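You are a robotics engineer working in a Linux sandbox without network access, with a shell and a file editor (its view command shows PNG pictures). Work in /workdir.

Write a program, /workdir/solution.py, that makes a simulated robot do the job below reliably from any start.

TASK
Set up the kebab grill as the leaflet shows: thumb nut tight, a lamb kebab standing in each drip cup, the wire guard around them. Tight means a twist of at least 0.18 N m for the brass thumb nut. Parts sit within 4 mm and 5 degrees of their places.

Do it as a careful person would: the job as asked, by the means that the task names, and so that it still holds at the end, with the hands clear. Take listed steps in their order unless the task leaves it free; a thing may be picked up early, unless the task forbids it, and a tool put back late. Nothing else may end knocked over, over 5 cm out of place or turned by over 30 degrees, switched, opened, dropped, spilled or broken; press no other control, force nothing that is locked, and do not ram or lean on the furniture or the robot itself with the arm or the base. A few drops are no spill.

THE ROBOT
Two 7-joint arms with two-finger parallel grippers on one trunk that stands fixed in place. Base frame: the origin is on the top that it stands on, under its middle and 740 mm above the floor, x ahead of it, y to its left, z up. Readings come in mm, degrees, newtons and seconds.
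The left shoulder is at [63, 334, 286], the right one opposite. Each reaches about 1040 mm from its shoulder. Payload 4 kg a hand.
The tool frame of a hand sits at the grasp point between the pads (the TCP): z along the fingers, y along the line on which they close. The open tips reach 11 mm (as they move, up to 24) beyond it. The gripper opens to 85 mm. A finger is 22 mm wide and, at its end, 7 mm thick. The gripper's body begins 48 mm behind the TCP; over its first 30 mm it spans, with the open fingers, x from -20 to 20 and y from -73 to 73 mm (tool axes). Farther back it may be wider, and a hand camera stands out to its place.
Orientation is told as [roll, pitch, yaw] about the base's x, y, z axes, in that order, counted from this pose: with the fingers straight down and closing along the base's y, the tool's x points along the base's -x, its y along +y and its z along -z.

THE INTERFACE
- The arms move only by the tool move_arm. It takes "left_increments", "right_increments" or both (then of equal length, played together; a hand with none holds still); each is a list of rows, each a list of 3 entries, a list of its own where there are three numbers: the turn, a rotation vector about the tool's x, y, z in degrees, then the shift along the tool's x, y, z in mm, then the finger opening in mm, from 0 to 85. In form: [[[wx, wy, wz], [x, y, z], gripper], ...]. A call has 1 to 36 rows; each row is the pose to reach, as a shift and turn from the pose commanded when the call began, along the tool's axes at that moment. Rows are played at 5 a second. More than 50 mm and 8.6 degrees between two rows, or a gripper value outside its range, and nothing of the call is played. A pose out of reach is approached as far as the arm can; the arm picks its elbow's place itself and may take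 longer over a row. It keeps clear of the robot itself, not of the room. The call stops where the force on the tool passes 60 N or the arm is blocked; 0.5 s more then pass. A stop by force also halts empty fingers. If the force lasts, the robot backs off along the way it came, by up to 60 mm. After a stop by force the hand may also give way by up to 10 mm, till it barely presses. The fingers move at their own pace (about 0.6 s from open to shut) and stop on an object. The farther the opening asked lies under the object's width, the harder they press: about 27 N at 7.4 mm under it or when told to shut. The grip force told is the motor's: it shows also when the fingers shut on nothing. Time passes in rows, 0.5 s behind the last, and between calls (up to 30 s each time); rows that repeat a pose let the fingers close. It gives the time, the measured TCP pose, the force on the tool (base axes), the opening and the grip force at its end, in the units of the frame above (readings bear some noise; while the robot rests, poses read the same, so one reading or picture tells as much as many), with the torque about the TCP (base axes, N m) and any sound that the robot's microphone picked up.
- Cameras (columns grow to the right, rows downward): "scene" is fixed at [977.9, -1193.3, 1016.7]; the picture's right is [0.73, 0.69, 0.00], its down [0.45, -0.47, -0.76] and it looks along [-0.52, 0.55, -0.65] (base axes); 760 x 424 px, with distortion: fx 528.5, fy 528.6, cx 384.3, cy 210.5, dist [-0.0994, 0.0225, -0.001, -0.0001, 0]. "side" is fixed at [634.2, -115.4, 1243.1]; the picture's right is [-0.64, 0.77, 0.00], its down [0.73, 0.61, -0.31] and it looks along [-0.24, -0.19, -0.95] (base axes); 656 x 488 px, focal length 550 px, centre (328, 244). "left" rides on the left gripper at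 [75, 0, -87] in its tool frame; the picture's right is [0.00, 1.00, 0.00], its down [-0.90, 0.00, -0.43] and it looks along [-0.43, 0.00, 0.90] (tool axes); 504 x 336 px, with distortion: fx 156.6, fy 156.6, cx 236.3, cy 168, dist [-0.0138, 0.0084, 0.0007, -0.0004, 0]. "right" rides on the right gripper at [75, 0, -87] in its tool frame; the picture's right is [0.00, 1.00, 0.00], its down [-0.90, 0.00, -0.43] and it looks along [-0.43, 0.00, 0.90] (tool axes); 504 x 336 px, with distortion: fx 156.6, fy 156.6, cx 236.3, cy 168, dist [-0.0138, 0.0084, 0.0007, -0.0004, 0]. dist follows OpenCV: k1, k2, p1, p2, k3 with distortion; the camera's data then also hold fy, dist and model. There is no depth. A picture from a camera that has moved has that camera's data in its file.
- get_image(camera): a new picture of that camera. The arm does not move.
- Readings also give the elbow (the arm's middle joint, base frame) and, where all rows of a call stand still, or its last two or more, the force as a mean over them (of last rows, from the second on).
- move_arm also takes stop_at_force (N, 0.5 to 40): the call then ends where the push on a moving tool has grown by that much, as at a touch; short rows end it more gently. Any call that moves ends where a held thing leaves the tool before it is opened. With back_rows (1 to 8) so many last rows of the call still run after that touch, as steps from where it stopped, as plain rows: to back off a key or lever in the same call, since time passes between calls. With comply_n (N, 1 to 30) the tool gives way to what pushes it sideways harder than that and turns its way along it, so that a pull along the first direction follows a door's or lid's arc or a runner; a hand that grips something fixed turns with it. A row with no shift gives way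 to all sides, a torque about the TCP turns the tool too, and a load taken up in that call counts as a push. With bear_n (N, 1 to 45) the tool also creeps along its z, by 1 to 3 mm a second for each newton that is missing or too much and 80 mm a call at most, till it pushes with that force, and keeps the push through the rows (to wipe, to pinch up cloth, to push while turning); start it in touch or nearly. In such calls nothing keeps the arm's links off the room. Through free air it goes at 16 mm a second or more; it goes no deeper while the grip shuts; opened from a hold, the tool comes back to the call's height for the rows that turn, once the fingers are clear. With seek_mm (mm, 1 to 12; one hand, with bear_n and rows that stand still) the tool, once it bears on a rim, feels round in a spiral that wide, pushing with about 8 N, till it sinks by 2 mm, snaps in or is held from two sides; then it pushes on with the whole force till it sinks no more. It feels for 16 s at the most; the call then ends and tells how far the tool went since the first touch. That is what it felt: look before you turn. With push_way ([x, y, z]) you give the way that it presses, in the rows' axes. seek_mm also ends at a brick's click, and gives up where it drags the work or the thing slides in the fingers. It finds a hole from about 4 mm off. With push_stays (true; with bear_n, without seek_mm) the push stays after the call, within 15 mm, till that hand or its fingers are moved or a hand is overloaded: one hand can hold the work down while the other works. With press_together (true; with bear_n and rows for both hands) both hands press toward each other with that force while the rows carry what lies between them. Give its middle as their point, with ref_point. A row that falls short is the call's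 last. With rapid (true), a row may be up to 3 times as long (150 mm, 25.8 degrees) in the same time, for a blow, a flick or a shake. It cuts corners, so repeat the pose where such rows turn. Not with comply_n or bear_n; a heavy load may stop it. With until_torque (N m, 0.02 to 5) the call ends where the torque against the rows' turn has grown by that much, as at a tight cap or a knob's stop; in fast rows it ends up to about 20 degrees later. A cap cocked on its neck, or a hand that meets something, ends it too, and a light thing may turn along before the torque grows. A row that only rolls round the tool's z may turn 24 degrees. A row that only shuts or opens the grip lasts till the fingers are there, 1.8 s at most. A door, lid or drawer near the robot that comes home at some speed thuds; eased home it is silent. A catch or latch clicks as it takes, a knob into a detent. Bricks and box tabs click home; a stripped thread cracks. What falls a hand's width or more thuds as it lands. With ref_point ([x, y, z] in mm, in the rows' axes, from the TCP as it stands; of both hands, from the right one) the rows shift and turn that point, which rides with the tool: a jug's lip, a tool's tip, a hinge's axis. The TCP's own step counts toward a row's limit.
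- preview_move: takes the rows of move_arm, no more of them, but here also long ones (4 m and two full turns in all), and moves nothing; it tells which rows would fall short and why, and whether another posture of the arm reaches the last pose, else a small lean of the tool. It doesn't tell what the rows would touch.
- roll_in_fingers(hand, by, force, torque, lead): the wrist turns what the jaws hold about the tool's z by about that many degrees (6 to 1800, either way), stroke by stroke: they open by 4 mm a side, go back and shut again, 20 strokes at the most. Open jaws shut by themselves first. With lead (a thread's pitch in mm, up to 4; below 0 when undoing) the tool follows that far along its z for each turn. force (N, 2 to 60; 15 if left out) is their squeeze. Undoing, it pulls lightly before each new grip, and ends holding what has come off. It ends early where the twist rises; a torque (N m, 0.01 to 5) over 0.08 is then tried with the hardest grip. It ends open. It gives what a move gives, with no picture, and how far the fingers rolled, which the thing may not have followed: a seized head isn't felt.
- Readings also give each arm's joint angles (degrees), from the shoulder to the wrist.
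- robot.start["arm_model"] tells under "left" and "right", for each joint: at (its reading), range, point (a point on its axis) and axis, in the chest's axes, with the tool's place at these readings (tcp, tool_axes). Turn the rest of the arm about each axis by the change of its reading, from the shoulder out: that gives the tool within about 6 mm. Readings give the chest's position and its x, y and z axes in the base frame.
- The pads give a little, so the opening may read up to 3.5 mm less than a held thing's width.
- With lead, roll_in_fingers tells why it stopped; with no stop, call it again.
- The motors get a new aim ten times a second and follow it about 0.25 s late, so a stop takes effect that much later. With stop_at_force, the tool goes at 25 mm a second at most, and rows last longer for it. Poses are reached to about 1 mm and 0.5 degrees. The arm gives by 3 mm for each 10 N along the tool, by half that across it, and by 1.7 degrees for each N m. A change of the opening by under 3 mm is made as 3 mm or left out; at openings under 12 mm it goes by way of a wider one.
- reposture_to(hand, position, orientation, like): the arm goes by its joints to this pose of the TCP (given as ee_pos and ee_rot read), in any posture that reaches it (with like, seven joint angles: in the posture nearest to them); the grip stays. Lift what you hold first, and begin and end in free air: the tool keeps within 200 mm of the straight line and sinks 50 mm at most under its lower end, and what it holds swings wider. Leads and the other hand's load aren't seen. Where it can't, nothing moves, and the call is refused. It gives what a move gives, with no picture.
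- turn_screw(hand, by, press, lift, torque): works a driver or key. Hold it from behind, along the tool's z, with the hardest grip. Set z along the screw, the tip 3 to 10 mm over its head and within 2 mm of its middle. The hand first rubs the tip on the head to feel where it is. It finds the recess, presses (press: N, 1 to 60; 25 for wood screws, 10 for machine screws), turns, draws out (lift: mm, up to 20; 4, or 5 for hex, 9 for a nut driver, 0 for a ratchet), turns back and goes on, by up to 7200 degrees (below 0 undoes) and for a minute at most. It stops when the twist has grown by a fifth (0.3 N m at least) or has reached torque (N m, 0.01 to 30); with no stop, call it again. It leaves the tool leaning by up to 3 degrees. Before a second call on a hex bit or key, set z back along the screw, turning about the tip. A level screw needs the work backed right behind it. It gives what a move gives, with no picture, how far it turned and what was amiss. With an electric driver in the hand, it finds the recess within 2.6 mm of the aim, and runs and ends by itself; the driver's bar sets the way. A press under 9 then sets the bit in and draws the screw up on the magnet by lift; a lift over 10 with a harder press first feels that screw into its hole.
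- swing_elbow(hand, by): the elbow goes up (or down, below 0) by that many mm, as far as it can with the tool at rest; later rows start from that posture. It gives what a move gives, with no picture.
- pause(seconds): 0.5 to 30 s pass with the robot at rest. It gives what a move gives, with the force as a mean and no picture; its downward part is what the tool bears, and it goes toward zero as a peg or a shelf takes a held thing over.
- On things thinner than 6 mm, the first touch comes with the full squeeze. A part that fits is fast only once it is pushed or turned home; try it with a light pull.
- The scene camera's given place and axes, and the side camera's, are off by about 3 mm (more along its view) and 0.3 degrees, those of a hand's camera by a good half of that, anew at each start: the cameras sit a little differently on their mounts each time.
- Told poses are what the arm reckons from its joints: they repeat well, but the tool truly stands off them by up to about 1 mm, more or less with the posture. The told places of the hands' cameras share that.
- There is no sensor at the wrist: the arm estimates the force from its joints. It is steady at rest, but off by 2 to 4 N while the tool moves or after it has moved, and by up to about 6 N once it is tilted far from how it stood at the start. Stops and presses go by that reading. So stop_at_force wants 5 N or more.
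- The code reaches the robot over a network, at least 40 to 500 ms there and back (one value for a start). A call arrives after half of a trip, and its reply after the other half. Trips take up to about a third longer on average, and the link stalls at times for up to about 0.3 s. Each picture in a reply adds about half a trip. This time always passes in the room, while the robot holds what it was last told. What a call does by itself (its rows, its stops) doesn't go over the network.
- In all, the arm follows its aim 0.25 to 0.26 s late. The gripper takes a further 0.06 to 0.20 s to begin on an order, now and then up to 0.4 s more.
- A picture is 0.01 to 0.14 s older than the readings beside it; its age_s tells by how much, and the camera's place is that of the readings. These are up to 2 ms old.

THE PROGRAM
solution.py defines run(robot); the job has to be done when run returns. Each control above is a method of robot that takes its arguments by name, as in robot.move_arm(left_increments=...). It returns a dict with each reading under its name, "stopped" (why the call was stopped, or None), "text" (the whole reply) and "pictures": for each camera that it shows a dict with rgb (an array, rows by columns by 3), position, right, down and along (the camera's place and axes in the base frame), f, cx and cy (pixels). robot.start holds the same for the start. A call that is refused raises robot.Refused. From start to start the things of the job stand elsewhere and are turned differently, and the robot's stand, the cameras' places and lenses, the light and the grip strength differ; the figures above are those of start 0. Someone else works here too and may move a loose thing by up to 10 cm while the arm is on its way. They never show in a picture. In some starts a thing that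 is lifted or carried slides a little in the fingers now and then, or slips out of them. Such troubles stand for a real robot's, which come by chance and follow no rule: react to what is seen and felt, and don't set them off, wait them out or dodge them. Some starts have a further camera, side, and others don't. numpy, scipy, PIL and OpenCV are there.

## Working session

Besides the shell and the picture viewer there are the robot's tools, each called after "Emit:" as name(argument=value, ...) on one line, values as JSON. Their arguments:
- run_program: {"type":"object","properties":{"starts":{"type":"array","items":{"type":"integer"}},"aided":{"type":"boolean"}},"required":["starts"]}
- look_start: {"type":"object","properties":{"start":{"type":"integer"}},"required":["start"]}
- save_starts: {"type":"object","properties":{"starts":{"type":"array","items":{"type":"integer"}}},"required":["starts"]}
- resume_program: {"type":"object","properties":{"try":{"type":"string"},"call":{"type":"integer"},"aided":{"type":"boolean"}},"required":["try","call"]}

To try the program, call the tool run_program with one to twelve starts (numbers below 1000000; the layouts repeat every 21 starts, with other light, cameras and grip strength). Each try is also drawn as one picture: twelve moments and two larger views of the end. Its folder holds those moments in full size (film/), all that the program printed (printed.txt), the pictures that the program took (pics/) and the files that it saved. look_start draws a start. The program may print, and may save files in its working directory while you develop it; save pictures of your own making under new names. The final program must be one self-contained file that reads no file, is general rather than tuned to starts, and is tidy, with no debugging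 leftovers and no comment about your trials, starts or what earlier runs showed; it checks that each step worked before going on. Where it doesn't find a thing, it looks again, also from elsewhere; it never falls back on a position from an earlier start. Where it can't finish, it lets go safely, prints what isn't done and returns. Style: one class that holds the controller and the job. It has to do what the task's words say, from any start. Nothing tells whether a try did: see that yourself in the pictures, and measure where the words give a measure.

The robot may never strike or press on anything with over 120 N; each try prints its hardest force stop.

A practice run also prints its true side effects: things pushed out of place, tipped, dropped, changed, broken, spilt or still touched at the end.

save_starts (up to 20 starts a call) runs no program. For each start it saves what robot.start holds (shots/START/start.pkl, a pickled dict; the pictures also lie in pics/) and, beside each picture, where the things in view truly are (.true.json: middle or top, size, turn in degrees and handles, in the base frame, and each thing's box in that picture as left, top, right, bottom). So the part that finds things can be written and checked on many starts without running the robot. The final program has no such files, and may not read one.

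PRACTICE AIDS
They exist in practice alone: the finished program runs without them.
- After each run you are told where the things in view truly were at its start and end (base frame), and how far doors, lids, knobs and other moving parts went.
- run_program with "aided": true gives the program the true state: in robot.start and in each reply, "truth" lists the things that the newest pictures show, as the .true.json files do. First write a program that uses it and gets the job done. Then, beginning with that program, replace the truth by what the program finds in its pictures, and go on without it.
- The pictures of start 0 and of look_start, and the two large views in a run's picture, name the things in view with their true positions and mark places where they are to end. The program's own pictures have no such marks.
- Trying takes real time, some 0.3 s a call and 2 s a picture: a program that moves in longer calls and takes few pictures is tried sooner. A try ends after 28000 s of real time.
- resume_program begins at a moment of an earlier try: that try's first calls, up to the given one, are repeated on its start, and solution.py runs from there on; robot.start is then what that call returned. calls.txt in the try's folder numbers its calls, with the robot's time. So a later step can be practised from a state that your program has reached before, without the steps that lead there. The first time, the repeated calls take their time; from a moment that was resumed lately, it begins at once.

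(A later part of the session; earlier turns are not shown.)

```bash
cd /workdir && cat dev/src/7_job.py
```

```text
    # ---------------------------------------------------------------- taking a part

    def holds(self, hand, grip):
        if grip.shut is None:
            return self.now[hand + '_grasp_force'] > 3.
        return abs(self.now[hand + '_opening'] - grip.width - .5) < 3.5

    def squeeze(self, hand, part, grip):
        """Shut the fingers on a part. Meat must not be crushed: it is gripped step by step, and a kebab's
        handle only once nothing wider is in the way."""
        steps = np.arange(30., 16., -3.1) if grip.shut is None else [19., grip.shut] if part.kind == 'kebab' else [grip.shut]
        for opening in steps:
            self.fingers(hand, opening)
            if self.now[hand + '_grasp_force'] > 6:
                break
        return self.holds(hand, grip)

    def check_hold(self, hand):
        if not self.holds(hand, self.load[hand].grip):
            raise RuntimeError(f'the {self.load[hand].kind} slipped out')

    def take(self, plan):
        """Look closely, grip and lift. Returns the plan that was followed, or None if a new one is needed."""
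        part, hand, kind = plan.part, plan.hand, plan.part.kind
        planned = part.pose = plan.pick @ np.linalg.inv(plan.grip.local)
        large = kind == 'guard' or kind in ('tube', 'kebab') and part.pose[2, 2] < .7
        views = self.look(self.top(part), 220. if large else 170., (hand,), self.bearing(plan.pick[:3, 0]), 20. * (kind == 'kebab'))
        if views:
            self.examine(part, views)
        if np.abs(self.apply(part.pose - planned, self.part_points(kind))).max() > 4:
            plan = self.plan(part, plan.grips, [plan.goal], (hand,))
            if plan is None:
                return None
            planned = part.pose = plan.pick @ np.linalg.inv(plan.grip.local)
        self.misses.append(plan.pick)
        self.opening[hand] = self.gap[hand] = plan.grip.gap
        if not self.travel(hand, self.shifted(plan.pick, 65 * UP)):
            raise RuntimeError(f'there is no clear way to the {kind}')
        self.examine(part, views + [self.snap(hand)])
        pick = part.pose @ np.linalg.inv(planned) @ plan.pick
        away = UP - pick[2, 1] * pick[:3, 1]
        near = self.shifted(pick, 28 * away)
        self.move(hand, near, 12., stop_at_force=9)
        self.settle(hand, near)
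        self.move(hand, self.shifted(self.aim[hand], -28 * away), 4., stop_at_force=8)
        if np.linalg.norm(self.pose(hand)[:3, 3] - pick[:3, 3]) < 4:
            if self.squeeze(hand, part, plan.grip):
                self.misses.pop()
                self.lift(hand, part, plan.grip)
                return plan
            self.fingers(hand, plan.grip.gap)
        self.move(hand, self.shifted(self.aim[hand], 65 * away), 20.)
        raise RuntimeError(f'the fingers did not get hold of the {kind}')

    def lift(self, hand, part, grip):
        """Note how the part sits between the pads, and raise it."""
        racked = part.kind == 'kebab' and self.stands('kebab', part.pose)
        hold = np.linalg.inv(self.pose(hand)) @ part.pose
        if part.kind != 'guard':
            axis = hold[:3, 2] * [1, 0, 1] / np.hypot(hold[0, 2], hold[2, 2])
            hold = self.nudged(hold, grip.pivot, np.r_[0., 0., 0., self.swing(hold[:3, 2], axis)])
            hold[1, 3] = 0.
        vars(part).update(hold=hold, grip=grip, origin=self.aim[hand], hole=None, seat=None, mishaps=0)
        self.load[hand] = part
        self.rise(hand, 75. if racked else 45.)
        self.check_hold(hand)
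        if part.kind in ('kebab', 'guard'):
            view = self.snap(hand)
            self.refit_hold(part, view)
            if racked and part.pose[2, 3] < RACK_Z:
                part.hole = self.find_hole(view, part.pose[:3, 3] * [1, 1, 0])

    def find_hole(self, view, near):
        """Where the tip of a kebab stood in the rack, by the dark hole that it has left."""
        spots = self.grid(near - 11, near + 11, .5).reshape(-1, 3)
        spots, around = spots[np.linalg.norm(spots - near, axis=1) < 11], self.flat(np.arange(0., 360., 45.))
        hole, rim = (self.sample(self.hue(view, 'light'), self.project(view, spots[:, None] + RACK_Z * UP + radius * around))
                     for radius in (.7, 6.))
        return spots[np.argmax(np.quantile(rim, .25, axis=1) - hole.mean(axis=1))] + HOLE_Z * UP

    # ---------------------------------------------------------------- placing a part

    def plumb(self, tool, hold, foot):
        """The tool pose near `tool` that has the held part upright with its foot at `foot`."""
        axes = (tool @ hold)[:3, :3]
        return self.frame(foot, self.turn(self.swing(axes[:, 2], UP)) @ axes) @ np.linalg.inv(hold)

    def refit_hold(self, part, view):
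        """See how the part sits in the fingers now; the picture tells little along its line of sight."""
        if part.kind == 'guard':
            return self.refit_guard(part, view)
        if part.kind == 'kebab':
            return self.refit_kebab(part, view) if part.grip.shut else None
        pose, side, none = view.tool @ part.hold, view.tool[:3, 1], np.zeros(3)
        ray = pose[:3, 3] + MARKS[part.kind].rims[0][1] * pose[:3, 2] - view.pose[:3, 3]
        across = np.cross(side, ray / np.linalg.norm(ray))
        shifts = [np.r_[2.5 * across, none], np.r_[.5 * side, none]]
        (shifted, score), (turned, better) = (
            self.fit([view], part.kind, self.fit([view], part.kind, pose, freedoms, 1., 8)[0], np.array(freedoms) / 2, 0., 8)
            for freedoms in (shifts, shifts + [np.r_[none, 5 * side]]))
        part.hold = np.linalg.inv(view.tool) @ (turned if better > score + .1 * (part.kind != 'tube') else shifted)

    def refit_guard(self, part, view):
        """The guard hangs from its rim and may sag or swing any way."""
        spread, best = np.array([3., 1.5, 3., 7., 6., 3.]), np.zeros(6)

        def swung(trials):
            return self.frame(trials[..., :3], self.turn(trials[..., 3:])) @ part.hold

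        for soft, share in ((2.5, 1.), (1., .4), (0., .2)):
            best, top = self.climb(lambda trials: self.match(view, 'guard', view.tool @ swung(trials), soft)
                                   - .003 * ((trials / spread) ** 2).sum(axis=1), best, share * spread, 10, 300)
        part.hold = swung(best)
        if top < .2:
            raise RuntimeError('the guard hangs askew')

    def kebab_hulls(self):
        """Points round each piece of a kebab and round its handle, in its own frame."""
        corners, bevels = np.array(list(itertools.product((-1, 1), repeat=3))), np.r_[np.eye(3), (1 - np.eye(3)) / 2 ** .5]
        hulls = [(corners[:, None] * (piece[3:6] - radius + radius * bevels)).reshape(-1, 3)
                 @ (self.turn([*piece[6:8], 0.]) @ self.spin(piece[8])).T + piece[:3]
                 for piece, radius in zip(PIECES, itertools.cycle((3.5, .6)))]
        around = self.flat(np.arange(0., 360., 30.))
        handle = [radius * around + z * UP for radius, z in ((3.5, 147.6), (5.5, 150.1), (6.2, 154.6), (6.2, 180.))]
        return np.array(hulls + [np.vstack(handle)])

    def painter(self, view, pose, fine, coarse):
        """A measure for a kebab near `pose`: it is drawn, and its colours are weighed with the picture's between two blurs."""
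        red, green, blue = np.moveaxis(self.blur(view.rgb, .5), -1, 0)
        tints = np.dstack([(red - green) / (red + green + 30), (green - blue) / (green + blue + 30) / 2])
        tints = (self.blur(tints, fine) - self.blur(tints, coarse)) * self.in_sight(view)[..., None]
        low = np.round(self.project(view, pose[:3, 3] + 100 * pose[:3, 2]) - [30, 90]).astype(int)
        tints = cv2.warpAffine(tints, np.c_[3 * np.eye(2), 1 - 3 * low], (180, 510), flags=cv2.INTER_CUBIC)
        tints, hulls, colours = cv2.split(tints), self.kebab_hulls(), np.zeros((2, 256), np.float32)
        colours[:, 1:len(hulls)] = PIECES[:, 9:].T

        def measure(poses):
            pixels = self.project(view, self.apply(poses[:, None], hulls))
            scores = []
            for pieces in np.round(8 * (3 * (pixels - low) + 1)).astype(np.int32):
                drawing = np.zeros(tints[0].shape, np.uint8)
                for label, piece in enumerate(pieces, 1):
                    cv2.fillConvexPoly(drawing, cv2.convexHull(piece), label, cv2.LINE_8, 3)
                scores.append(sum(np.vdot(cv2.LUT(drawing, colour), tint) for colour, tint in zip(colours, tints)))
            return np.array(scores) / (6 + 3 * coarse / 1.8) + 6 * self.match(view, 'kebab', poses, fine)

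        return measure

    def refit_kebab(self, part, view):
        """A kebab leans in its rack, and it may slide or swing between the pads. Trials hold its shifts along the
        pads, its axis and across the pads, its swings in and out of their plane, and its spin."""
        pose, side = view.tool @ part.hold, view.tool[:3, 1]
        ahead, likely = np.cross(side, pose[:3, 2]), np.array([1.5, 1.5, .8, 4., .6, 1e3])

        def moved(trials):
            changes = np.c_[trials[:, :3] @ [ahead, pose[:3, 2], side], trials[:, 3:5] @ [side, ahead]]
            return self.nudged(pose, 165., changes) @ self.frame(axes=self.spin(trials[:, 5]))

        def score(*blurs):
            measure = self.painter(view, pose, *blurs)
            return lambda trials: measure(moved(trials)) - .4 * np.log1p((trials / likely) ** 2).sum(axis=1)

        rough, fine = score(1.2, 5.), score(.3, 1.8)
        trials = np.array(list(itertools.product([0.], (-20, -13, -7, 0, 6), [0.], np.arange(-20., 21., 2.5), [0.], (0, 22, 45, 67))))
        best, _ = max((self.climb(rough, trial, [2., 3., .3, 1.5, .2, 15.], 6, 48) for trial in trials[np.argsort(-rough(trials))[:3]]),
                      key=lambda fit: fit[1])
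        best, _ = max((self.climb(fine, best + spin * np.eye(6)[5], [1.2, 1.5, .5, .7, .4, 5.], 8, 80) for spin in range(0, 360, 90)),
                      key=lambda fit: fit[1])
        best, part.score = self.climb(fine, best, [.8, .8, .4, .4, .3, 2.], 12, 100)
        if part.score > 10:
            part.hold = np.linalg.inv(view.tool) @ moved(best[None])[0]

    def height(self, hand, goal):
        """How far the foot of the held part is over its place."""
        return (self.pose(hand) @ self.load[hand].hold)[2, 3] - goal.pose[2, 3]

    def lower(self, hand, goal, height, step):
        """Let the held part down to `height` over its place, or till it bears. Returns whether it does."""
        stopped = self.move(hand, self.shifted(self.aim[hand], (height - self.height(hand, goal)) * UP), step, stop_at_force=7)
        self.check_hold(hand)
        return stopped

    def feel_in(self, hand):
        """Feel round for the hole or the rim under the held part."""
        self.play(hand, np.array([self.aim[hand]] * 3), bear_n=8, seek_mm=4, push_way=(-self.aim[hand][2, :3]).tolist())
        self.aim[hand] = self.pose(hand)

    def touch(self, hand, goal, pose):
        """Bring the held part over the tool pose `pose` and let it down. Returns its height then."""
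        over = self.shifted(pose, max(self.height(hand, goal), goal.entry + 7) * UP)
        self.move(hand, self.shifted(self.aim[hand], (over[2, 3] - self.aim[hand][2, 3]) * UP), 10.)
        self.move(hand, over, 10.)
        self.settle(hand, over, 1.)
        if self.height(hand, goal) < goal.entry + 9 or not self.lower(hand, goal, goal.entry + 7, 10.):
            self.settle(hand, self.shifted(pose, (goal.entry + 7) * UP))
            self.lower(hand, goal, -8., 2.5 if goal.entry > 50 else 1.4)
        return self.height(hand, goal)

    def sight(self, hand, part, goal):
        """The tool pose that has the held part in its place, by a picture; by another one if the part has slipped."""
        for _ in range(3):
            before, view = part.hold, self.snap(hand)
            self.refit_hold(part, view)
            if goal.final and part.kind != 'guard' and self.track([view]) > 15:
                raise RuntimeError('the grill was moved')
            place = self.goal(part.kind, goal.seat) if goal.final else goal
            pose = self.plumb(self.aim[hand], part.hold, place.pose[:3, 3])
            if np.linalg.norm((part.hold - before)[:3, 3]) < 5:
                break
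            self.move(hand, self.shifted(pose, max(goal.drop, self.height(hand, goal)) * UP), 10.)
        return pose

    def insert(self, hand, part, goal):
        """Aim the held part and let it down all the way, feeling for its place if it catches."""
        for _ in range(3):
            pose, depth = self.sight(hand, part, goal), PLACES[part.kind].slack
            if part.kind == 'nut':
                depth = self.touch(hand, goal, self.shifted(pose, 4.5 * pose[:3, 1])) - 1.4
            if depth < self.touch(hand, goal, pose) < goal.entry + 6:
                self.feel_in(hand)
                self.lower(hand, goal, -8., 2.5 if goal.entry > 50 else 1.4)
            height = self.height(hand, goal)
            if height < depth:
                return
            self.move(hand, self.shifted(self.aim[hand], (goal.drop - height if part.kind == 'guard' else 18) * UP), 10.)
        raise RuntimeError(f'the {part.kind} does not go into its place')

    def spear(self, hand, kebab, goal):
        """Let the held kebab down into its hole; if its tip catches, try all round. A picture has to show
        that it went into the hole, not down beside the cup's sleeve."""
        for aside in np.r_[np.zeros((1, 3)), 3 * self.flat([180., 0., 60., 240., 120., 300.])]:
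            pose = self.sight(hand, kebab, goal)
            hole = (pose @ kebab.hold)[:2, 3]
            height = self.touch(hand, goal, self.shifted(pose, self.spin(self.bearing(pose[:3, 0])) @ aside))
            if height < PLACES['kebab'].slack:
                self.refit_hold(kebab, self.snap(hand))
                if np.linalg.norm((self.pose(hand) @ kebab.hold)[:2, 3] - hole) < 6 and abs(self.height(hand, goal)) < 8:
                    return
            self.move(hand, self.shifted(self.aim[hand], (goal.drop - height) * UP), 10.)
        raise RuntimeError('the kebab does not go into its place')

    def release(self, hand, spread):
        part = self.load[hand]
        part.pose = self.pose(hand) @ part.hold
        self.fingers(hand, min(part.grip.width + spread, 85.))
        self.load[hand] = None

    def carry(self, hand, pose):
        if not self.travel(hand, pose):
            raise RuntimeError(f'there is no clear way for the {self.load[hand].kind}')
        self.check_hold(hand)

    def put(self, hand, goal, pose):
        """Bring the held part to its place on the grill, with the tool at about `pose`, let go and see that it's there."""
        part = self.load[hand]
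        part.seat = goal.seat
        self.carry(hand, self.plumb(pose, part.hold, goal.pose[:3, 3] + goal.drop * UP))
        (self.spear if part.kind == 'kebab' else self.insert)(hand, part, goal)
        self.release(hand, goal.spread)
        tight = part.kind == 'nut' and self.tighten(hand, part)
        self.rise(hand, 50.)
        if not (tight if part.kind == 'nut' else self.seated(part)):
            raise RuntimeError(f'the {part.kind} does not sit as it should')
        part.placed, self.doubt = True, None
        if part.kind == 'cup':
            self.cups[goal.seat] = part

    def set_down(self, hand, pose, spread):
        """Let the held part down with the tool at `pose`, and let go."""
        self.carry(hand, self.shifted(pose, 45 * UP))
        self.move(hand, self.shifted(pose, 12 * UP), 8., stop_at_force=7)
        self.move(hand, self.shifted(pose, -2 * UP), 2., stop_at_force=7)
        if self.aim[hand][2, 3] > pose[2, 3] + 15:
            self.feel_in(hand)
        self.release(hand, spread)
        self.rise(hand, 50.)

    def seated(self, part):
        """Whether a look from above, or failing that a second one, shows the part in its place."""
        kind = part.kind
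        for side in (None, self.bearing(self.middle(part) - self.grill)):
            top = self.goal(kind, part.seat).pose[:3, 3] + SHAPES[kind][-1][2] * UP
            views = self.look(top, 260. if kind in ('ring', 'cup') else 200., slant=20. * (kind == 'kebab' or side is not None), side=side)
            if not views:
                return side is None
            self.track(views)
            place = self.goal(kind, part.seat).pose
            if kind == 'kebab':
                views += self.look(top, 200., (self.busy,), slant=30., side=self.bearing(views[0].pose[:3, 3] - top) + 90)
                handle, score = self.fit_handle(views, place)
                pose = self.nudged(place, 0., np.r_[0., 0., 0., self.swing(UP, (handle[:3, 3] - place[:3, 3]) / 180 + UP)])
            else:
                pose, score = self.fit(views, kind, place, np.eye(6)[:2] * 1.5, .7, 8, 48)
            if score > (.55 if kind == 'kebab' else .3) and np.linalg.norm(pose[:3, 3] - place[:3, 3]) < 4.5:
                part.pose = pose
                return True
        return False

    def tighten(self, hand, nut):
        """Run the nut down its stud and turn the wrist back. Returns whether it took the twist twice in a row."""
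        self.fingers(hand, GRIPS['nut'].gap)
        poses = self.alike('nut', self.frame(nut.pose[:3, 3])) @ self.grip_frame('nut', 0., 1.)
        pose = poses[np.argmax(poses[:, :3, 1] @ self.aim[hand][:3, 1])]
        self.move(hand, pose, 5.)
        self.settle(hand, pose)
        wrist, stops = self.now[hand + '_joint angles'][6], ''
        while not stops.endswith('xx') and len(stops) < 6:
            self.now = self.robot.roll_in_fingers(hand=hand, by=1080, force=15, torque=NUT_TORQUE, lead=1)
            stops += 'x' if any(word in (self.now['stopped'] or '') for word in ('twist', 'too hard')) else '-'
        self.aim[hand] = self.pose(hand)
        self.opening[hand] = self.gap[hand] = GRIPS['nut'].gap
        self.move(hand, self.shifted(self.aim[hand], 25 * UP), 12.)
        back = np.sign(self.shoulder[hand][1]) * (wrist - self.now[hand + '_joint angles'][6])
        self.play(hand, self.aim[hand] @ self.frame(axes=self.spin(np.linspace(0., back, int(abs(back) / 8) + 2)[1:])))
        nut.pose[2, 3] = NUT_Z
        return stops.endswith('xx')

    # ---------------------------------------------------------------- the job

    def bring(self, kind):
        """Take a part of this kind to its place, or to a stopover. Till that is done, the part is in doubt,
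        and then whatever may have leant on it."""
        self.doubt = self.loose(kind)[0]
        plan = self.choose(kind)
        self.doubt, origin = plan.part, self.middle(plan.part)
        plan = self.take(plan)
        if plan and plan.goal.final:
            self.put(plan.hand, plan.goal, plan.put)
        elif plan:
            self.set_down(plan.hand, plan.put, plan.goal.spread)
        if not plan:
            self.doubt = None
        elif plan.goal.final or plan.part.pose[2, 2] > .99:
            self.doubt = next((part for part in self.beside(origin) if part.fallen and abs(part.pose[2, 2]) < .98), None)

    def unload(self, hand):
        """After a mishap: note where the part was lost, or put it back where it came from. A kebab is first tried at another seat."""
        part = self.load[hand]
        if not self.holds(hand, part.grip):
            self.release(hand, 25.)
            self.rise(hand, 40.)
            return
        self.balked.append((part.kind, part.seat))
        self.rise(hand, 20.)
        part.mishaps += 1
        if part.kind == 'kebab' and part.seat is not None and part.mishaps < 3:
            held = Item(local=np.linalg.inv(part.hold), width=part.grip.width)
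            for goal in self.goals('kebab'):
                rating, pose = self.best_put(hand, part, held, goal)
                if rating > 0:
                    return self.put(hand, goal, pose)
        if part.hole is None:
            return self.set_down(hand, part.origin, part.grip.gap - part.grip.width)
        hole = Item(pose=self.frame(part.hole), drop=50., entry=RACK_Z - HOLE_Z, final=False)
        self.carry(hand, self.plumb(part.origin, part.hold, part.hole + hole.drop * UP))
        self.spear(hand, part, hole)
        self.release(hand, 12.)
        self.rise(hand, 50.)

    def prepare(self):
        """Get the arms ready and learn where everything is, keeping over the tallest part meanwhile."""
        views = [self.view_of(picture, camera) for camera, picture in self.robot.start['pictures'].items()]
        self.unknown = [(0., 0., 3000., -1., 195.)]
        for hand in HANDS:
            self.unwind(hand)
        self.find_grill(views)
        for hand in HANDS[::1 if self.busy == 'left' else -1]:
            self.check_camera(hand)
        self.survey()

    def work(self):
        """Place the parts in the leaflet's order. Whatever goes wrong, find out how things stand and go on.
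        The grill is looked over when troubles pile up, and before the guard goes on."""
        least = np.inf
        while left := [kind for kind in PLACES for _ in range(self.wanted(kind))]:
            if len(left) < least:
                least, steps, troubles, review = len(left), 0, [], left == ['guard']
                tiles = [(x, y, 0.) for x in (30., -240.) for y in (-300., 300., 0., -600., 600.)]
            steps += 1
            if len(troubles) > 8 or steps > 40 or not tiles and not self.loose(left[0]):
                raise RuntimeError(troubles[-1] if troubles and self.loose(left[0]) else f'the {left[0]} is not to be had')
            try:
                if self.load[self.busy]:
                    self.unload(self.busy)
                elif self.doubt:
                    point = self.middle(self.doubt)
                    self.forget(self.doubt)
                    self.doubt = None
                    self.search(point)
                elif review:
                    review = False
                    self.search(self.grill)
                elif self.loose(left[0]):
                    self.bring(left[0])
                else:
                    self.search(self.grill + tiles.pop(0))
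            except (RuntimeError, self.robot.Refused) as error:
                troubles.append(error)
                review = len(troubles) % 2 == 0

    def run(self):
        try:
            self.prepare()
            self.work()
        except Exception as error:
            print('Not done:', ', '.join(f'{self.wanted(kind)} {kind}' for kind in PLACES if self.wanted(kind)), f'({error})')
        for hand in HANDS:
            with contextlib.suppress(RuntimeError, self.robot.Refused):
                if self.load[hand]:
                    self.move(hand, self.shifted(self.aim[hand], -300 * UP), 5., stop_at_force=7)
                    self.release(hand, 20.)
                    self.rise(hand, 50.)
                self.rest(hand)


def run(robot):
    KebabGrill(robot).run()
```

```bash
cd /workdir && cat dev/trace.py; for s in 34 9 39; do echo "=== $s"; tail -42 runs/039_start$s/log.txt | grep -v '^    \|File' | cut -c1-220; done
```

```text
# ======== development tracing ========
def _trace():
    import pickle, time, sys
    np.set_printoptions(precision=1, suppress=True, linewidth=220)
    K = KebabGrill
    count, last = [0], [None]
    LOG = open("log.txt", "w")

    def say(s, *a):
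        print(file=LOG, flush=True, *[f"[{s.now['time']:.0f}|{time.process_time():.0f}]", *a])

    def pp(p):
        return f"{p.kind}{p.pose[:3, 3]}/{np.degrees(np.arccos(np.clip(p.pose[2, 2], -1, 1))):.0f}"

    def wrap(name, after):
        old = getattr(K, name)

        def new(s, *a, **k):
            pre = {id(x): (x.pose.copy(), getattr(x, 'hold', np.eye(4)).copy()) for x in a if isinstance(x, Item) and hasattr(x, 'kind')}
            try:
                r = old(s, *a, **k)
            except Exception as e:
                if not hasattr(e, 'told'):
                    say(s, '!!', name, 'raised', repr(e)[:300])
                    e.told = 1
                    if not isinstance(e, RuntimeError):
                        import traceback
                        say(s, traceback.format_exc())
                raise
            after(s, r, pre, *a, **k)
            return r
        setattr(K, name, new)

    def snap(s, camera):
        r = s.robot.get_image(camera=camera)
        s.now = {**s.now, **r}
        count[0] += 1
        f, names = sys._getframe(1), []
        while f:
            if f.f_code.co_name not in ('new', '<listcomp>', 'look'):
                names.append(f.f_code.co_name)
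                kind = f.f_locals.get('kind')
                if f.f_code.co_name == 'bring':
                    names = names[:1] + [str(kind)]
                    break
            f = f.f_back
        else:
            names = names[:1]
        state = {k: v for k, v in s.__dict__.items() if k not in ('robot', 'now')}
        now = {k: v for k, v in s.now.items() if k not in ('pictures', 'arm_model')}
        pickle.dump(dict(now, pictures=r['pictures'], truth=r.get('truth'), state=state), open(f"{count[0]:03d}_{'_'.join(names)}.pkl", 'wb'))
        v = s.view_of(r['pictures'][camera], camera)
        v.n = count[0]
        last[0] = v
        return v
    K.snap = snap

    def scores(s, p, views):
        return np.array([100 * s.shows([v], p.kind, p.pose) for v in views]).round()

    def held(s, h):
        L = s.now
        return f"op {L[h + '_opening']} F {L[h + '_force']} stop {(L['stopped'] or '')[:90]}"

    def slab(f):
        return None if f is None else (f[:2, 3].round().tolist(), round(float(KebabGrill.bearing(f[:3, 0]))))

    wrap('find_grill', lambda s, r, pre, *a: say(s, 'grill', s.grill, round(s.front, 1)))
    wrap('calibrate', lambda s, r, pre, h, v: say(s, 'cal', h, len(v), s.mount[h][:3, 3], s.grill, round(s.front, 1)))
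    wrap('fit_anyhow', lambda s, r, pre, v, k, p, keep: say(s, 'anyhow', [x.n for x in v], pp(s.part(k, *r)), 'mid', s.middle(s.part(k, *r)), '%.2f' % r[1]))
    wrap('choose', lambda s, r, pre, k: say(s, '== choose', pp(r.part), f'seat {r.goal.seat}' if r.goal.final else 'RELAY ' + pp(s.part(k, r.put @ np.linalg.inv(r.grip.local), 0)), r.hand,
                                         f'score {r.score:.1f} lean {np.degrees(np.arccos(min(1, -r.pick[2, 2]))):.0f}>{np.degrees(np.arccos(min(1, -r.put[2, 2]))):.0f}', 'ODD w%.0f' % r.grip.width if r.grip.odd else ''))
    wrap('examine', lambda s, r, pre, p, v: say(s, 'examine', [x.n for x in v], pp(p), 'moved', p.pose[:3, 3] - pre[id(p)][0][:3, 3], scores(s, p, v)))
    wrap('take', lambda s, r, pre, pl: say(s, 'take', 'ok' if r else '!! REPLAN', held(s, pl.hand)))
    wrap('find_hole', lambda s, r, pre, v, n: say(s, 'hole', count[0], r - n))
    wrap('refit_hold', lambda s, r, pre, p, v: say(s, 'hold', v.n, 'foot moved', p.hold[:3, 3] - pre[id(p)][1][:3, 3], 'turned', s.swing(pre[id(p)][1][:3, 2], p.hold[:3, 2]), round(100 * s.match(v, p.kind, (v.tool @ p.hold)[None], .7)[0]),
                                                     'score %.0f' % p.score * (p.kind == 'kebab'), '!! WEAK' * bool(p.kind == 'kebab' and p.score < 14)))
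    wrap('track', lambda s, r, pre, v: say(s, 'track', v and v[0].n, s.grill, '%.1f went %.1f' % (s.front, r), '!! MOVED' * bool(r > 5)))
    wrap('lower', lambda s, r, pre, h, g, z, st: (r or z < 0) and say(s, 'lower', 'height %.1f' % s.height(h, g), held(s, h)[:60], '' if s.height(h, g) < PLACES[s.load[h].kind].slack else '!! HIGH'))
    wrap('feel_in', lambda s, r, pre, h: say(s, 'seek', [l for l in s.now['text'].split('\n') if 'first touch' in l], held(s, h)))
    wrap('seated', lambda s, r, pre, p: say(s, 'seated', count[0], pp(p), p.pose[:3, 3] - s.goal(p.kind, p.seat).pose[:3, 3], scores(s, p, [last[0]]), '' if r else '!! NOT SEATED'))
    wrap('tighten', lambda s, r, pre, h, p: say(s, 'tight', r, s.now[h + '_ee_pos'], s.now[h + '_joint angles']))
    wrap('follow', lambda s, r, pre, h, g: r or say(s, '!! no way', h, s.aim[h][:3, 3], g[:3, 3]))
    wrap('still_there', lambda s, r, pre, p, v: r or say(s, '-- gone', pp(p), scores(s, p, v)))
    wrap('survey', lambda s, r, pre: say(s, 'parts', slab(s.board), slab(s.rack), ' '.join(f'{pp(p)}:{p.score:.2f}' for p in s.parts)))
    wrap('search', lambda s, r, pre, p: say(s, '-- search', p, count[0], 'fallen', [pp(p) for p in s.parts if p.fallen and not p.placed], 'missing', [k for k in PLACES if s.missing(k)]))
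    for name in ('unload', 'set_down'):
        wrap(name, lambda s, r, pre, *a, name=name: say(s, '--', name, count[0], s.doubt and pp(s.doubt)))
    wrap('bring', lambda *a: None)
    wrap('work', lambda *a: None)
    wrap('wander', lambda s, r, pre, *a: say(s, 'wander', None if r is None else len(r)))
    play0, run0 = K.play, K.run

    class Cap(BaseException):
        pass

    def play(s, *a, **k):
        if s.now['time'] > CAP:
            raise Cap()
        return play0(s, *a, **k)

    def run(s):
        try:
            run0(s)
        except Cap:
            print('TIME CAP')
    K.play, K.run = play, run
    wrap('run', lambda s, r, pre: say(s, 'END', ' '.join(f'{k}:{s.wanted(k)}' for k in PLACES)))


CAP = 2100
_trace()
=== 34
[913|61] track 87 [ 345.1 -301.3    0. ] -0.1 went 0.8 
[927|61] lower height -1.4 op 12.9 F [1.7, 1.1, -0.3] stop stopped in row 8 (right hand 
[927|62] hold 88 foot moved [-0.1  0.4  0.1] turned [-0.1  0.1  0. ] 14 score 27 
[933|62] track 89 [ 344.8 -301.1    0. ] 0.3 went 0.8 
[937|63] seated 90 kebab[ 330.  -367.6   58. ]/2 [0. 0. 0.] [68.] 
[937|63] == choose kebab[399.1 -76.   10. ]/0 seat 2 left score 15.1 lean 15>15 
[948|63] examine [91] kebab[400.5 -75.9  10. ]/0 moved [1.5 0.1 0. ] [50.]
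[954|63] examine [91, 92] kebab[399.7 -76.1  10. ]/0 moved [-0.9 -0.2  0. ] [51. 61.]
[967|64] hold 93 foot moved [-6.6  0.3  1.9] turned [-0.  -2.3  0. ] 13 score 25 
[967|64] hole 93 [-4. -4. 10.]
[967|64] take ok op 13.2 F [0.5, -0.5, -2.3] stop 
[971|66] hold 94 foot moved [ 0.8 -0.9  0.1] turned [ 0.2  0.3 -0.1] 11 score 29 
[971|66] track 94 [ 345.7 -301.5    0. ] 0.6 went 1.2 
[986|66] lower height -0.3 op 13.2 F [-0.9, -0.9, -0.5] stop stopped in row 8 (left han 
[986|67] hold 95 foot moved [ 0.1 -0.7  0.2] turned [ 0.3  0.1 -0.1] 15 score 31 
[991|67] track 96 [ 344.5 -301.1    0. ] 0.2 went 1.6 
[999|68] track 98 [ 345.6 -301.9    0. ] 0.5 went 1.7 
[1004|68] seated 99 kebab[ 331.5 -235.7   57.5]/0 [ 0.5 -0.2 -0.5] [-19.] !! NOT SEATED
[1004|68] !! bring raised RuntimeError('the kebab does not sit as it should')
[1020|69] track 100 [ 344.8 -300.7    0. ] 0.1 went 1.9 
[1020|73] !! search raised AttributeError("'types.SimpleNamespace' object has no attribute 'n'")
[1020|73] Traceback (most recent call last):
AttributeError: 'types.SimpleNamespace' object has no attribute 'n'

[1031|73] END ring:0 tube:0 cap:0 nut:0 cup:0 kebab:4 guard:1
=== 9
[1127|71] hold 99 foot moved [-0.8 -0.2  0.9] turned [ 0.1 -0.2 -0. ] 11 score 36 
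[1135|71] track 100 [ 244.3 -309.6    0. ] -1.8 went 0.6 
[1140|71] seated 101 kebab[ 227.4 -376.1   58. ]/3 [0. 0. 0.] [68.] 
[1140|71] == choose kebab[ 260.6 -127.9   10. ]/0 seat 2 left score 15.6 lean 15>15 
[1151|72] examine [102] kebab[ 261.1 -128.6   10. ]/0 moved [ 0.5 -0.8  0. ] [72.]
[1159|72] examine [102, 103] kebab[ 260.5 -128.1   10. ]/0 moved [-0.5  0.6  0. ] [68. 49.]
[1174|73] hold 104 foot moved [-5.  -1.7  0.3] turned [ 0.5 -1.5 -0.1] 3 score 25 
[1174|73] hole 104 [ 6.  -2.5 10. ]
[1174|73] take ok op 13.3 F [-1.5, -0.8, -1.9] stop 
[1184|74] hold 105 foot moved [-0.7  0.9  0.4] turned [-0.2 -0.2  0.1] 13 score 24 
[1184|74] track 105 [ 245.2 -310.3    0. ] -1.5 went 1.5 
[1202|74] lower height 0.6 op 13.3 F [-1.7, -1.4, 1.0] stop stopped in row 7 (left hand 
[1202|76] hold 106 foot moved [-0.1  0.7  0.2] turned [-0.2  0.   0. ] 14 score 24 
[1209|76] track 107 [ 244.4 -309.5    0. ] -2.3 went 2.0 
[1217|76] track 109 [ 244.3 -309.4    0. ] -1.8 went 0.7 
[1222|77] seated 110 kebab[ 232.9 -243.9   58.5]/0 [ 0.5 -2.2  0.5] [-14.] !! NOT SEATED
[1222|77] !! bring raised RuntimeError('the kebab does not sit as it should')
[1242|77] track 111 [ 244.6 -309.3    0. ] -1.6 went 0.6 
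[1246|78] track 115 [ 244.9 -308.8    0. ] -1.6 went 0.7 
[1246|78] seated 115 cup[ 231.  -239.6   48. ]/0 [-0.7  2.5  0. ] [35.] 
[1246|80] !! search raised AttributeError("'types.SimpleNamespace' object has no attribute 'n'")
[1246|80] Traceback (most recent call last):
AttributeError: 'types.SimpleNamespace' object has no attribute 'n'

[1256|80] END ring:0 tube:0 cap:0 nut:0 cup:0 kebab:4 guard:1
=== 39
[1483|107] track 132 [ 246.3 -239.4    0. ] -2.0 went 0.6 
[1488|107] seated 133 kebab[ 291.2 -187.4   58.2]/0 [-0.1  0.3  0.2] [17.] !! NOT SEATED
[1488|107] !! bring raised RuntimeError('the kebab does not sit as it should')
[1500|109] track 134 [ 244.2 -239.6    0. ] -2.7 went 2.7 
[1508|109] track 138 [ 245.8 -239.     0. ] -2.8 went 1.8 
[1508|109] seated 138 cup[ 291.5 -187.1   48. ]/0 [0.7 1.  0. ] [42.] 
[1508|109] -- search [ 291.2 -187.6  148.2] 138 fallen [] missing ['kebab']
[1524|112] track 139 [ 246.1 -240.6    0. ] -2.5 went 1.9 
[1535|112] track 143 [ 244.9 -238.6    0. ] -2.3 went 2.6 
[1539|113] seated 144 kebab[ 181.5 -264.9   58. ]/3 [0. 0. 0.] [38.] 
[1543|113] track 145 [ 246.1 -238.4    0. ] -2.5 went 1.5 
[1547|113] seated 146 kebab[ 228.2 -305.1   58. ]/3 [0. 0. 0.] [55.] 
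[1549|113] track 147 [ 244.7 -236.5    0. ] -3.0 went 2.8 
[1553|113] seated 148 kebab[ 184.8 -203.8   58. ]/4 [0. 0. 0.] [14.] 
[1556|114] track 149 [ 246.  -238.4    0. ] -2.6 went 2.7 
[1560|114] seated 150 kebab[ 286.8 -292.7   58. ]/1 [0. 0. 0.] [63.] 
[1563|114] track 151 [ 246.4 -237.6    0. ] -2.4 went 1.0 
[1567|114] seated 152 kebab[ 314.1 -240.5   58. ]/3 [0. 0. 0.] [65.] 
[1583|114] track 153 [ 244.8 -239.5    0. ] -2.7 went 2.7 
[1583|114] seated 153 cup[ 289.6 -187.9   48. ]/0 [-0.1  0.5  0. ] [39.] 
[1583|116] !! search raised AttributeError("'types.SimpleNamespace' object has no attribute 'n'")
[1583|116] Traceback (most recent call last):
AttributeError: 'types.SimpleNamespace' object has no attribute 'n'

[1590|116] END ring:0 tube:0 cap:0 nut:0 cup:0 kebab:1 guard:1
```

```bash
cd /workdir && cat dev/src/6_scene.py dev/src/5_zfallen.py
```

```text
    # ---------------------------------------------------------------- knowing the scene

    def find_grill(self, views):
        """Spot the base from afar, then find its seats from above."""
        for _ in range(3):
            self.grill = self.spot_grill(views)[0]
            self.area = self.area or (self.grill[0] - 150, self.grill[1] - 560, self.grill[1] + 560)
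            above = self.look(self.grill + PLATE_Z * UP, 340., heading=0.)
            if above:
                self.grill, self.front, shows = self.fit_seats(above, [15., 15., 15.], self.spot_grill(above, self.grill, 160.)[0])
                if shows > 1.4:
                    return
            for hand in HANDS:
                self.rest(hand)
            views = [self.snap(camera) for camera in self.robot.start['pictures']]
            self.area = None
        raise RuntimeError('the base of the grill was not found')

    def check_camera(self, hand):
        """Calibrate a hand's camera over the seats; once more if the base is moved meanwhile."""
        for _ in range(3):
            offset, views = (self.grill - self.shoulder[hand]) * [1, 1, 0], []
            radius, azimuth = np.linalg.norm(offset), self.bearing(offset)
            spot = self.shoulder[hand] * [1, 1, 0] + np.clip(radius, 270, 580) * self.flat(azimuth) + 255 * UP
            for spin in (-120, -40, 40, 120) if radius < 760 else ():
                if self.travel(hand, self.frame(spot, self.facing(azimuth + spin))):
                    views.append(self.snap(hand))
                    if self.track(views[-1:]) > 12:
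                        break
            else:
                return self.calibrate(hand, views) if len(views) > 2 else None

    def survey(self):
        """Look over the top on both sides of the grill and note all loose parts."""
        views = []
        for index, y in enumerate((-490., -330., -170., 170., 330., 490.)[::1 if self.busy == 'right' else -1]):
            for x in (-70., 110.)[::(-1) ** index]:
                views += self.look(self.grill + [x, y, 0.], 350., heading=0.)
        grid = self.grid(self.grill + [-260, -660, 0], self.grill + [270, 660, 0])
        self.board = self.find_board(views, grid)
        tall = self.view_rack(self.find_kebabs(views, grid)) + self.find_guard(views, grid)
        self.note(tall + self.find_small(views, grid, [part.pose[:3, 3] for part in tall]) + self.find_tube(views, grid))
        self.track(self.look(self.grill + PLATE_Z * UP, 340., heading=0.))
        self.unknown = []
        self.hunt(views, grid)

    def look_round(self, point):
        """Pictures from four spots round a point, for tall things hide each other."""
        spots = point * [1, 1, 0] + np.array([[-45, -75, 0], [45, -75, 0], [45, 75, 0], [-45, 75, 0]])
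        return [view for spot in spots for view in self.look(spot, 350., heading=0.)]

    def view_rack(self, kebabs):
        """All the kebabs that stand in the rack with the given ones."""
        if not kebabs:
            return []
        feet = np.array([part.pose[:3, 3] for part in sorted(kebabs, key=lambda part: -part.score)])
        feet = feet[np.linalg.norm(feet - feet[0], axis=1) < 200]
        middle = (feet.min(axis=0) + feet.max(axis=0)) / 2
        views = self.look_round(middle)
        return self.in_rack(self.find_kebabs(views, self.grid(middle - 170, middle + 170)) if views else kebabs)

    def in_rack(self, kebabs):
        """Those of the kebabs that stand in a hole. If many of them don't, it is the rack that is elsewhere."""
        def holes(part):
            return np.linalg.norm(self.apply(self.rack, HOLES) - part.pose[:3, 3] * [1, 1, 0], axis=1).min() < 18

        if len(kebabs) > 1 and (self.rack is None or sum(not holes(part) for part in kebabs) > 1):
            self.rack = self.fit_rack(kebabs)
        return [part for part in kebabs if self.rack is None or holes(part)]

    def note(self, found):
        """Add parts to the scene, the clearest first, unless enough of their kind or another one is there."""
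        for part in sorted(found, key=lambda part: -part.score):
            if self.missing(part.kind) and self.apart(part, self.parts):
                self.parts.append(part)
                x, y, _ = self.middle(part)
                self.area = (min(self.area[0], x), min(self.area[1], y), max(self.area[2], y))

    def search(self, point):
        """Look round a point: follow the base, strike out what is gone and hunt for what is missing."""
        views, grid = self.look_round(point), self.grid(point - 280, point + 280)
        self.track(views)
        for part in sorted(self.parts, key=lambda part: part.kind != 'kebab'):
            seen = [view for view in self.witnesses(views, self.middle(part)) if self.sights(view, self.middle(part)) > .3]
            if len(seen) > 1 and not self.still_there(part, seen):
                self.forget(part)
        if self.missing('kebab') and views:
            self.note(self.in_rack(self.find_kebabs(views, grid)))
        for kind, find in (('tube', self.find_tube), ('guard', self.find_guard)):
            self.note(find(views, grid) if self.missing(kind) else [])
        self.hunt(views, grid)

    def still_there(self, part, views):
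        """Whether pictures from afar show a part where it is taken to be; if not, a close one decides."""
        kind = part.kind
        covered = kind == 'cup' and any(other.kind == 'kebab' and other.placed and other.seat == part.seat for other in self.parts)
        if part.placed and (covered or kind not in ('cup', 'kebab')) or self.appears(part, views):
            return True
        if part.placed:
            return self.seated(part)
        close = self.look(self.top(part), 260., slant=20. * (kind == 'kebab'))
        return not close or self.appears(part, close)

    def appears(self, part, views):
        if part.kind == 'kebab' and self.stands('kebab', part.pose):
            return self.fit_handle(views, self.shifted(self.frame(part.pose[:3, 3]), 180 * (part.pose[:3, 2] - UP)))[1] > .5
        pose = self.fit(views, part.kind, part.pose, 2 * np.eye(6)[:2], .7, 6, 48)[0]
        return max(self.shows([view], part.kind, pose) for view in views) > (.5 if part.placed else .33)

    def hunt(self, views, grid):
        """Find the small parts and the kebabs that are missing, whichever way they lie."""
        for kinds in (('kebab',), ('cup', 'cap', 'ring'), ('nut',)):
            spots = self.suspects(kinds[0], views, grid) if views and any(map(self.missing, kinds)) else []
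            guesses = [self.guess(kinds, self.witnesses(views, spot, 3 + (kinds == ('kebab',))), spot, 3) for spot in spots
                       if self.witnesses(views, spot) and abs(spot[0] - self.grill[0]) < 320
                       and self.distance(spot[None, None], self.fixed_posts()) > -10]
            guesses = [part for part in guesses if part.score > .2 and self.apart(part, self.parts)]
            found, centre = [], grid.mean(axis=(0, 1))
            for rough in sorted(guesses, key=lambda part: np.linalg.norm(self.middle(part) - centre) / 1500 - part.score)[:4]:
                if any(map(self.missing, kinds)) and self.apart(rough, found):
                    found.append(self.inspect(kinds, rough))
                    self.note([part for part in found[-1:] if part.score > .5])
            self.note([part for part in found if part.score > .33])

    def guess(self, kinds, views, point, keep):
        views = [self.unhidden(view) for view in views] if kinds == ('kebab',) else views
        fits = [self.part(kind, *self.fit_anyhow(views, kind, point, keep)) for kind in kinds if self.missing(kind)]
        return max(fits, key=lambda part: part.score)

    def inspect(self, kinds, rough):
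        """A roughly known part as it shows from three sides."""
        point = self.middle(rough)
        distance, slant = (260., 25. + 15 * (rough.pose[2, 2] > .7)) if rough.kind == 'kebab' else (190., 25.)
        self.parts.append(rough)
        try:
            views = [view for side in (0., 120., 240.) for view in self.look(point, distance, slant=slant, side=side)]
        finally:
            self.forget(rough)
        part = self.guess(kinds, views, point, 5) if len(views) > 1 else rough
        part.fallen = True
        return part

    def apart(self, part, others):
        return all(np.linalg.norm(self.middle(part) - self.middle(other)) > 22 for other in others)

    @staticmethod
    def middle(part):
        return part.pose[:3, 3] + SHAPES[part.kind][-1][2] / 2 * part.pose[:3, 2]

    def top(self, part):
        return self.middle(part) + max(part.pose[2, 2] * SHAPES[part.kind][-1][2] / 2, 10.) * UP

    def wanted(self, kind):
        """How many parts of a kind are still to be placed."""
        return (SEATS if kind in ('cup', 'kebab') else 1) - sum(part.placed and part.kind == kind for part in self.parts)

    def loose(self, kind):
        return sorted((part for part in self.parts if part.kind == kind and not part.placed), key=lambda part: -part.score)

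    def beside(self, point):
        """The loose parts close to a point, the nearest first."""
        parts = sorted((part for part in self.parts if not part.placed), key=lambda part: np.linalg.norm(self.middle(part) - point))
        return [part for part in parts if np.linalg.norm(self.middle(part) - point) < 70]

    def missing(self, kind):
        return self.wanted(kind) > len(self.loose(kind))

    def forget(self, part):
        self.parts = [other for other in self.parts if other is not part]
        self.cups = {seat: cup for seat, cup in self.cups.items() if cup is not part}

    def examine(self, part, views):
        """Fit a part anew in close pictures; they have to show it."""
        kind = part.kind
        if kind != 'tube' and not self.stands(kind, part.pose):
            part.pose = self.fit(views, kind, part.pose, np.diag([1.5, 1.5, 0., 0., 0., 1.5])[[0, 1, 5]], .5)[0]
            shows = self.shows(views, kind, part.pose) > .22
        elif kind == 'kebab':
            part.pose, score = self.fit_handle(views, part.pose)
            shows = score > .45
        else:
            if kind == 'guard':
                part.pose = self.fit_guard(views, part.pose, 3.)[0]
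            else:
                part.pose = self.refit(views, kind, part.pose, 3., 2. if kind == 'tube' else 12.)[0]
            if part.pose[2, 2] > .9:
                self.level(part, views)
            shows = all(self.shows([view], kind, part.pose) > (.3 if view.pose[:3, 2] @ part.pose[:3, 2] < -.85 else .15) for view in views)
        if not shows:
            raise RuntimeError(f'the {kind} is not where it was seen')

    def shows(self, views, kind, pose):
        return sum(self.measure(kind, pose)(view, kind, pose[None], .7)[0] for view in views) / len(views)

    def level(self, part, views):
        """Take a part to stand flat, unless the pictures clearly have it leaning on something."""
        pose = self.nudged(part.pose, MARKS[part.kind].rims[0][1], np.r_[0., 0., 0., self.swing(part.pose[:3, 2], UP)])
        radius = SHAPES[part.kind][0][0]
        floors = {float(self.floor(pose[:3, 3], grow)) for grow in (-radius - 2, radius + 8 * (part.kind == 'cap') + 2)}
        flats = [self.fit(views, part.kind, self.shifted(pose, (floor - pose[2, 3]) * UP), np.eye(6)[:2] * 2, 0., 8, 48)[0]
                 for floor in floors]
        flat = max(flats, key=lambda flat: self.shows(views, part.kind, flat))
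        doubt = .3 if part.kind in ('tube', 'guard') else .12 if len(floors) == 1 and not part.fallen else .06
        doubt += .04 * max(self.sunk(part.pose[None], self.part_points(part.kind), -3.)[0] - 1.5, 0.)
        if self.shows(views, part.kind, flat) > self.shows(views, part.kind, part.pose) - doubt:
            part.pose = flat

    # ---------------------------------------------------------------- finding what has fallen

    def outline(self, view, kind, poses, soft=0.):
        """How well the edges and the hole of a small part show at each of the poses, whichever way up it lies."""
        local = (np.linalg.inv(view.pose) @ poses).astype(np.float32)
        eye = np.linalg.inv(local)[:, None, :3, 3]
        points, steps = [], []
        for radius, low, high in SHAPES[kind]:
            rim = radius * self.flat(np.linspace(0., 360., int(6 + .8 * radius), endpoint=False)) + 0 * eye
            graze = np.degrees(np.arccos(np.minimum(radius / np.hypot(eye[..., 0], eye[..., 1]), 1.)))
            heights = np.linspace(low, high, 5)[1:-1, None] * UP
            points += [rim + low * UP, rim + high * UP]
            points += [radius * self.flat(self.bearing(eye) + side * graze) + heights for side in (-1, 1)]
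            steps += 2 * [np.cross(UP, rim) * 2 * np.pi / rim.shape[1]] + 2 * [0 * (eye + heights) + (high - low) / 3 * UP]
        points, steps = (np.concatenate(rows, axis=1).astype(np.float32) for rows in (points, steps))
        rays, shown = eye - points, True
        nearest = -np.sum((points * rays)[..., :2], -1) / (np.sum(rays[..., :2] ** 2, -1) + 1e-6)
        for radius, low, high in SHAPES[kind]:
            enter, leave = np.sort([(z - points[..., 2]) / (rays[..., 2] + 1e-9) for z in (low + .3, high - .3)], axis=0)
            passing = points + np.clip(nearest, np.maximum(enter, 0), leave)[..., None] * rays
            shown &= (leave <= 0) | (np.hypot(passing[..., 0], passing[..., 1]) > radius - .3)
        pixels = self.lens(view, self.apply(local, points))
        tangents = self.lens(view, self.apply(local, points + steps / 10)) - pixels
        weights = shown * np.linalg.norm(tangents, axis=-1)
        edges = (weights * self.along(view, pixels, tangents, soft)).sum(axis=1) / (weights.sum(axis=1) + 1e-6)
        height, inner, outer, _ = MARKS[kind].hole
        face = (eye[..., 2:] > height / 2) * height * UP
        hole, wall = (self.sample(self.hue(view, 'light'), self.lens(view, self.apply(local, radius * self.flat(np.arange(0., 360., 45.)) + face)))
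                      for radius in (inner, outer))
        square = (eye[:, 0, 2] - height / 2) / np.linalg.norm(eye[:, 0], axis=1)
        share = .2 * np.clip(2 * (square if kind == 'cup' else abs(square)) - .4, 0, 1)
        sunk = self.sunk(poses, self.part_points(kind), -3.)
        return ((edges + share * np.tanh((wall - hole) / .3).mean(axis=1)) / (1 + .8 * share)
                - .04 * np.clip(sunk - .7, 0, 10) - .01 * np.clip(-sunk - 2, 0, 10))

    def stripes(self, view, kind, poses, soft=0.):
        """How well a kebab shows from the side at each of the poses: its meat, slices, handle and steel tip."""
        foot, axis = poses[:, None, :3, 3], poses[:, None, :3, 2]
        across = np.cross(axis, view.pose[:3, 3] - foot)
        across /= np.linalg.norm(across, axis=-1, keepdims=True)

        def seen(stuff, heights, sides, bulge=0.):
            height, side = (grid.reshape(-1, 1) for grid in np.meshgrid(heights, sides))
            points = foot + height * axis + side * across + bulge * np.cross(across, axis)
            return self.sample(self.hue(view, stuff) if stuff else self.in_sight(view), self.project(view, points))

        tip, cubes = np.linspace(3., 27., 5), (np.r_[CUBES - 4, CUBES + 4], [-7., 0., 7.], 9.)
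        gain = 1 / (.4 + .6 * seen(None, *cubes).mean(axis=1))
        meat = gain * (seen('meat', *cubes).mean(axis=1) - seen('meat', CUBES, [-17., 17.]).mean(axis=1) / 2)
        slices = (seen('green', [59., 62.], [-6., 0., 6.], 12.) + np.clip(2 * seen('brass', [117., 120.], [-6., 0., 6.], 12.) - .4, 0, 1)).mean(axis=1) / 2
        handle = seen('black', np.linspace(152., 176., 5), [-3., 3.]).mean(axis=1)
        steel = np.tanh((seen('steel', tip, [0., 0.]) - seen('steel', tip, [-5., 5.])) / .3).mean(axis=1)
        sunk, aloft = self.sunk(poses, self.part_points(kind), -np.inf), -self.sunk(poses, self.part_points(kind), 15.)
        shows = .35 * meat + .2 * gain * slices + .1 * handle + .15 * steel + .3 * self.match(view, kind, poses, soft) * np.clip(3 * meat, 0, 1)
        return shows * np.minimum(.6 + 4 * slices, 1) - .015 * np.clip(sunk - .7, 0, 6) - .008 * np.clip(aloft - 20, 0, 40)

    def lying(self, kind, middles, axes):
        """Poses of a part with its middle and its axis as given."""
        return self.frame(middles - SHAPES[kind][-1][2] / 2 * axes, self.turn(self.swing(UP, axes)))

    def fit_anyhow(self, views, kind, point, keep):
        """The best pose of a part about a point, whichever way it lies, and how well it shows."""
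        measure, chance = self.stripes if kind == 'kebab' else self.outline, np.random.default_rng(0)
        count, lowest, scatter = (240, -.5, 6.) if kind == 'kebab' else (40, -1., 4.)
        rises = np.linspace(1., lowest, count)[:, None]
        axes = (self.flat(137.5 * np.arange(count)) * np.sqrt(1 - rises ** 2) + rises * UP)[:, None]
        offsets = chance.normal(0., scatter, (count, 30, 3)) + (kind == 'kebab') * chance.uniform(-45., 45., (count, 30, 1)) * axes
        poses = self.lying(kind, point + offsets, axes + 0 * offsets)
        scores = sum(measure(view, kind, poses.reshape(-1, 4, 4), 1.5) for view in views).reshape(count, -1)
        guesses = [poses[index, scores[index].argmax()] for index in np.argsort(-scores.max(axis=1))[:keep]]
        fits = [self.refit(views, kind, guess, *((5., 7.) if kind == 'kebab' else (3., 14.)), measure) for guess in guesses]
        pose, score = max(fits, key=lambda fit: fit[1])
        flipped = self.lying(kind, pose[:3, 3] + SHAPES[kind][-1][2] / 2 * pose[:3, 2], -pose[:3, 2])
        fits = sorted([(pose, score), self.refit(views, kind, flipped, 3., 6., measure)], key=lambda fit: fit[0][2, 2])
        pose, score = max(fits, key=lambda fit: fit[1])
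        if kind == 'nut' and abs(pose[2, 2]) > .85:
            pose = fits[not self.collared(views, fits[0][0])][0]
        if kind == 'kebab':
            return pose, score
        brass = self.brassy(views, kind, pose)
        return pose, score - (max(.7 - brass, 0.) / 2 if kind == 'nut' else 1.5 * max(brass - .08, 0.))

    def collared(self, views, pose):
        """Whether the faint rim of the nut's collar shows, as it does when the nut lies upside down."""
        rim = self.apply(pose, SHAPES['nut'][0][0] * self.flat(np.arange(0., 360., 12.)))
        rims = [(view, self.project(view, rim)) for view in views]
        return np.mean([self.along(view, rim, np.roll(rim, 1, axis=0) - np.roll(rim, -1, axis=0), 0.) for view, rim in rims]) > .07

    def brassy(self, views, kind, pose):
        """The share of brass inside the outline of a supposed part; an empty seat looks much like a cup or the nut."""
        radius, low, high = max(SHAPES[kind])
        rings = np.multiply.outer([.55, .7, .85], radius * self.flat(np.arange(0., 360., 20.))).reshape(-1, 3)
        points = self.apply(pose, rings + (low + high) / 2 * UP)
        return np.mean([self.sample(self.hue(view, 'brass'), self.project(view, points)) > np.median(self.hue(view, 'brass')) + .15
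                        for view in views])

    def unhidden(self, view):
        """The picture with the known kebabs blotted out."""
        blots = np.zeros(view.rgb.shape[:2], np.uint8)
        for part in self.parts:
            for radius, low, high in SHAPES['kebab'][1:] * (part.kind == 'kebab'):
                around = (radius + 2.5) * self.flat(np.arange(0., 360., 30.))
                pixels = self.project(view, self.apply(part.pose, np.r_[around + low * UP, around + (high + 2) * UP]))
                if np.sum(pixels[:, 0] > -99) > 12:
                    cv2.fillConvexPoly(blots, cv2.convexHull(pixels[pixels[:, 0] > -99].round().astype(np.int32)), 1)
        return Item(**{name: getattr(view, name) for name in ('camera', 'pose', 'focal', 'centre', 'dist')},
                    rgb=np.where(blots[..., None], np.median(view.rgb, axis=(0, 1)), view.rgb),
                    sight=self.in_sight(view) * (1 - cv2.dilate(blots, np.ones((3, 3)))))

    def suspects(self, kind, views, grid):
        """Spots where something like a missing part lies, the likeliest first."""
        views = [self.unhidden(view) for view in views]
        if kind == 'kebab':
            heights = np.array([20., 45., 70., 100., 130.])
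            scores = [self.blur(self.mosaic(views, grid + height * UP, 'meat') ** 2, 3.) for height in heights]
            return self.peaks(np.max(scores, axis=0), grid + heights[np.argmax(scores, axis=0), None] * UP, .03, 4)
        points = grid + (self.floor(grid) + (12. if kind == 'nut' else 17.))[..., None] * UP
        radius, stuff, sign = (14.5, 'brass', 1.) if kind == 'nut' else (23.5, 'warmth', -1.)
        scores = self.disc_map(views, points, radius, stuff, sign)
        for stuff, sign in ((stuff, sign), ('steel', 2.5 * (kind != 'nut'))):
            image = sign * self.mosaic(views, points, stuff)
            blobs = cv2.morphologyEx(self.blur(image, radius / 12), cv2.MORPH_TOPHAT, np.ones((int(radius * .7) | 1,) * 2))
            scores += .3 * np.tanh(blobs / (.15 if sign < 2 else 2.))
        for part in self.parts:
            scores[np.linalg.norm((grid - self.middle(part))[..., :2], axis=-1) < 22] = 0.
        return self.peaks(scores, points, .3, 6)
```

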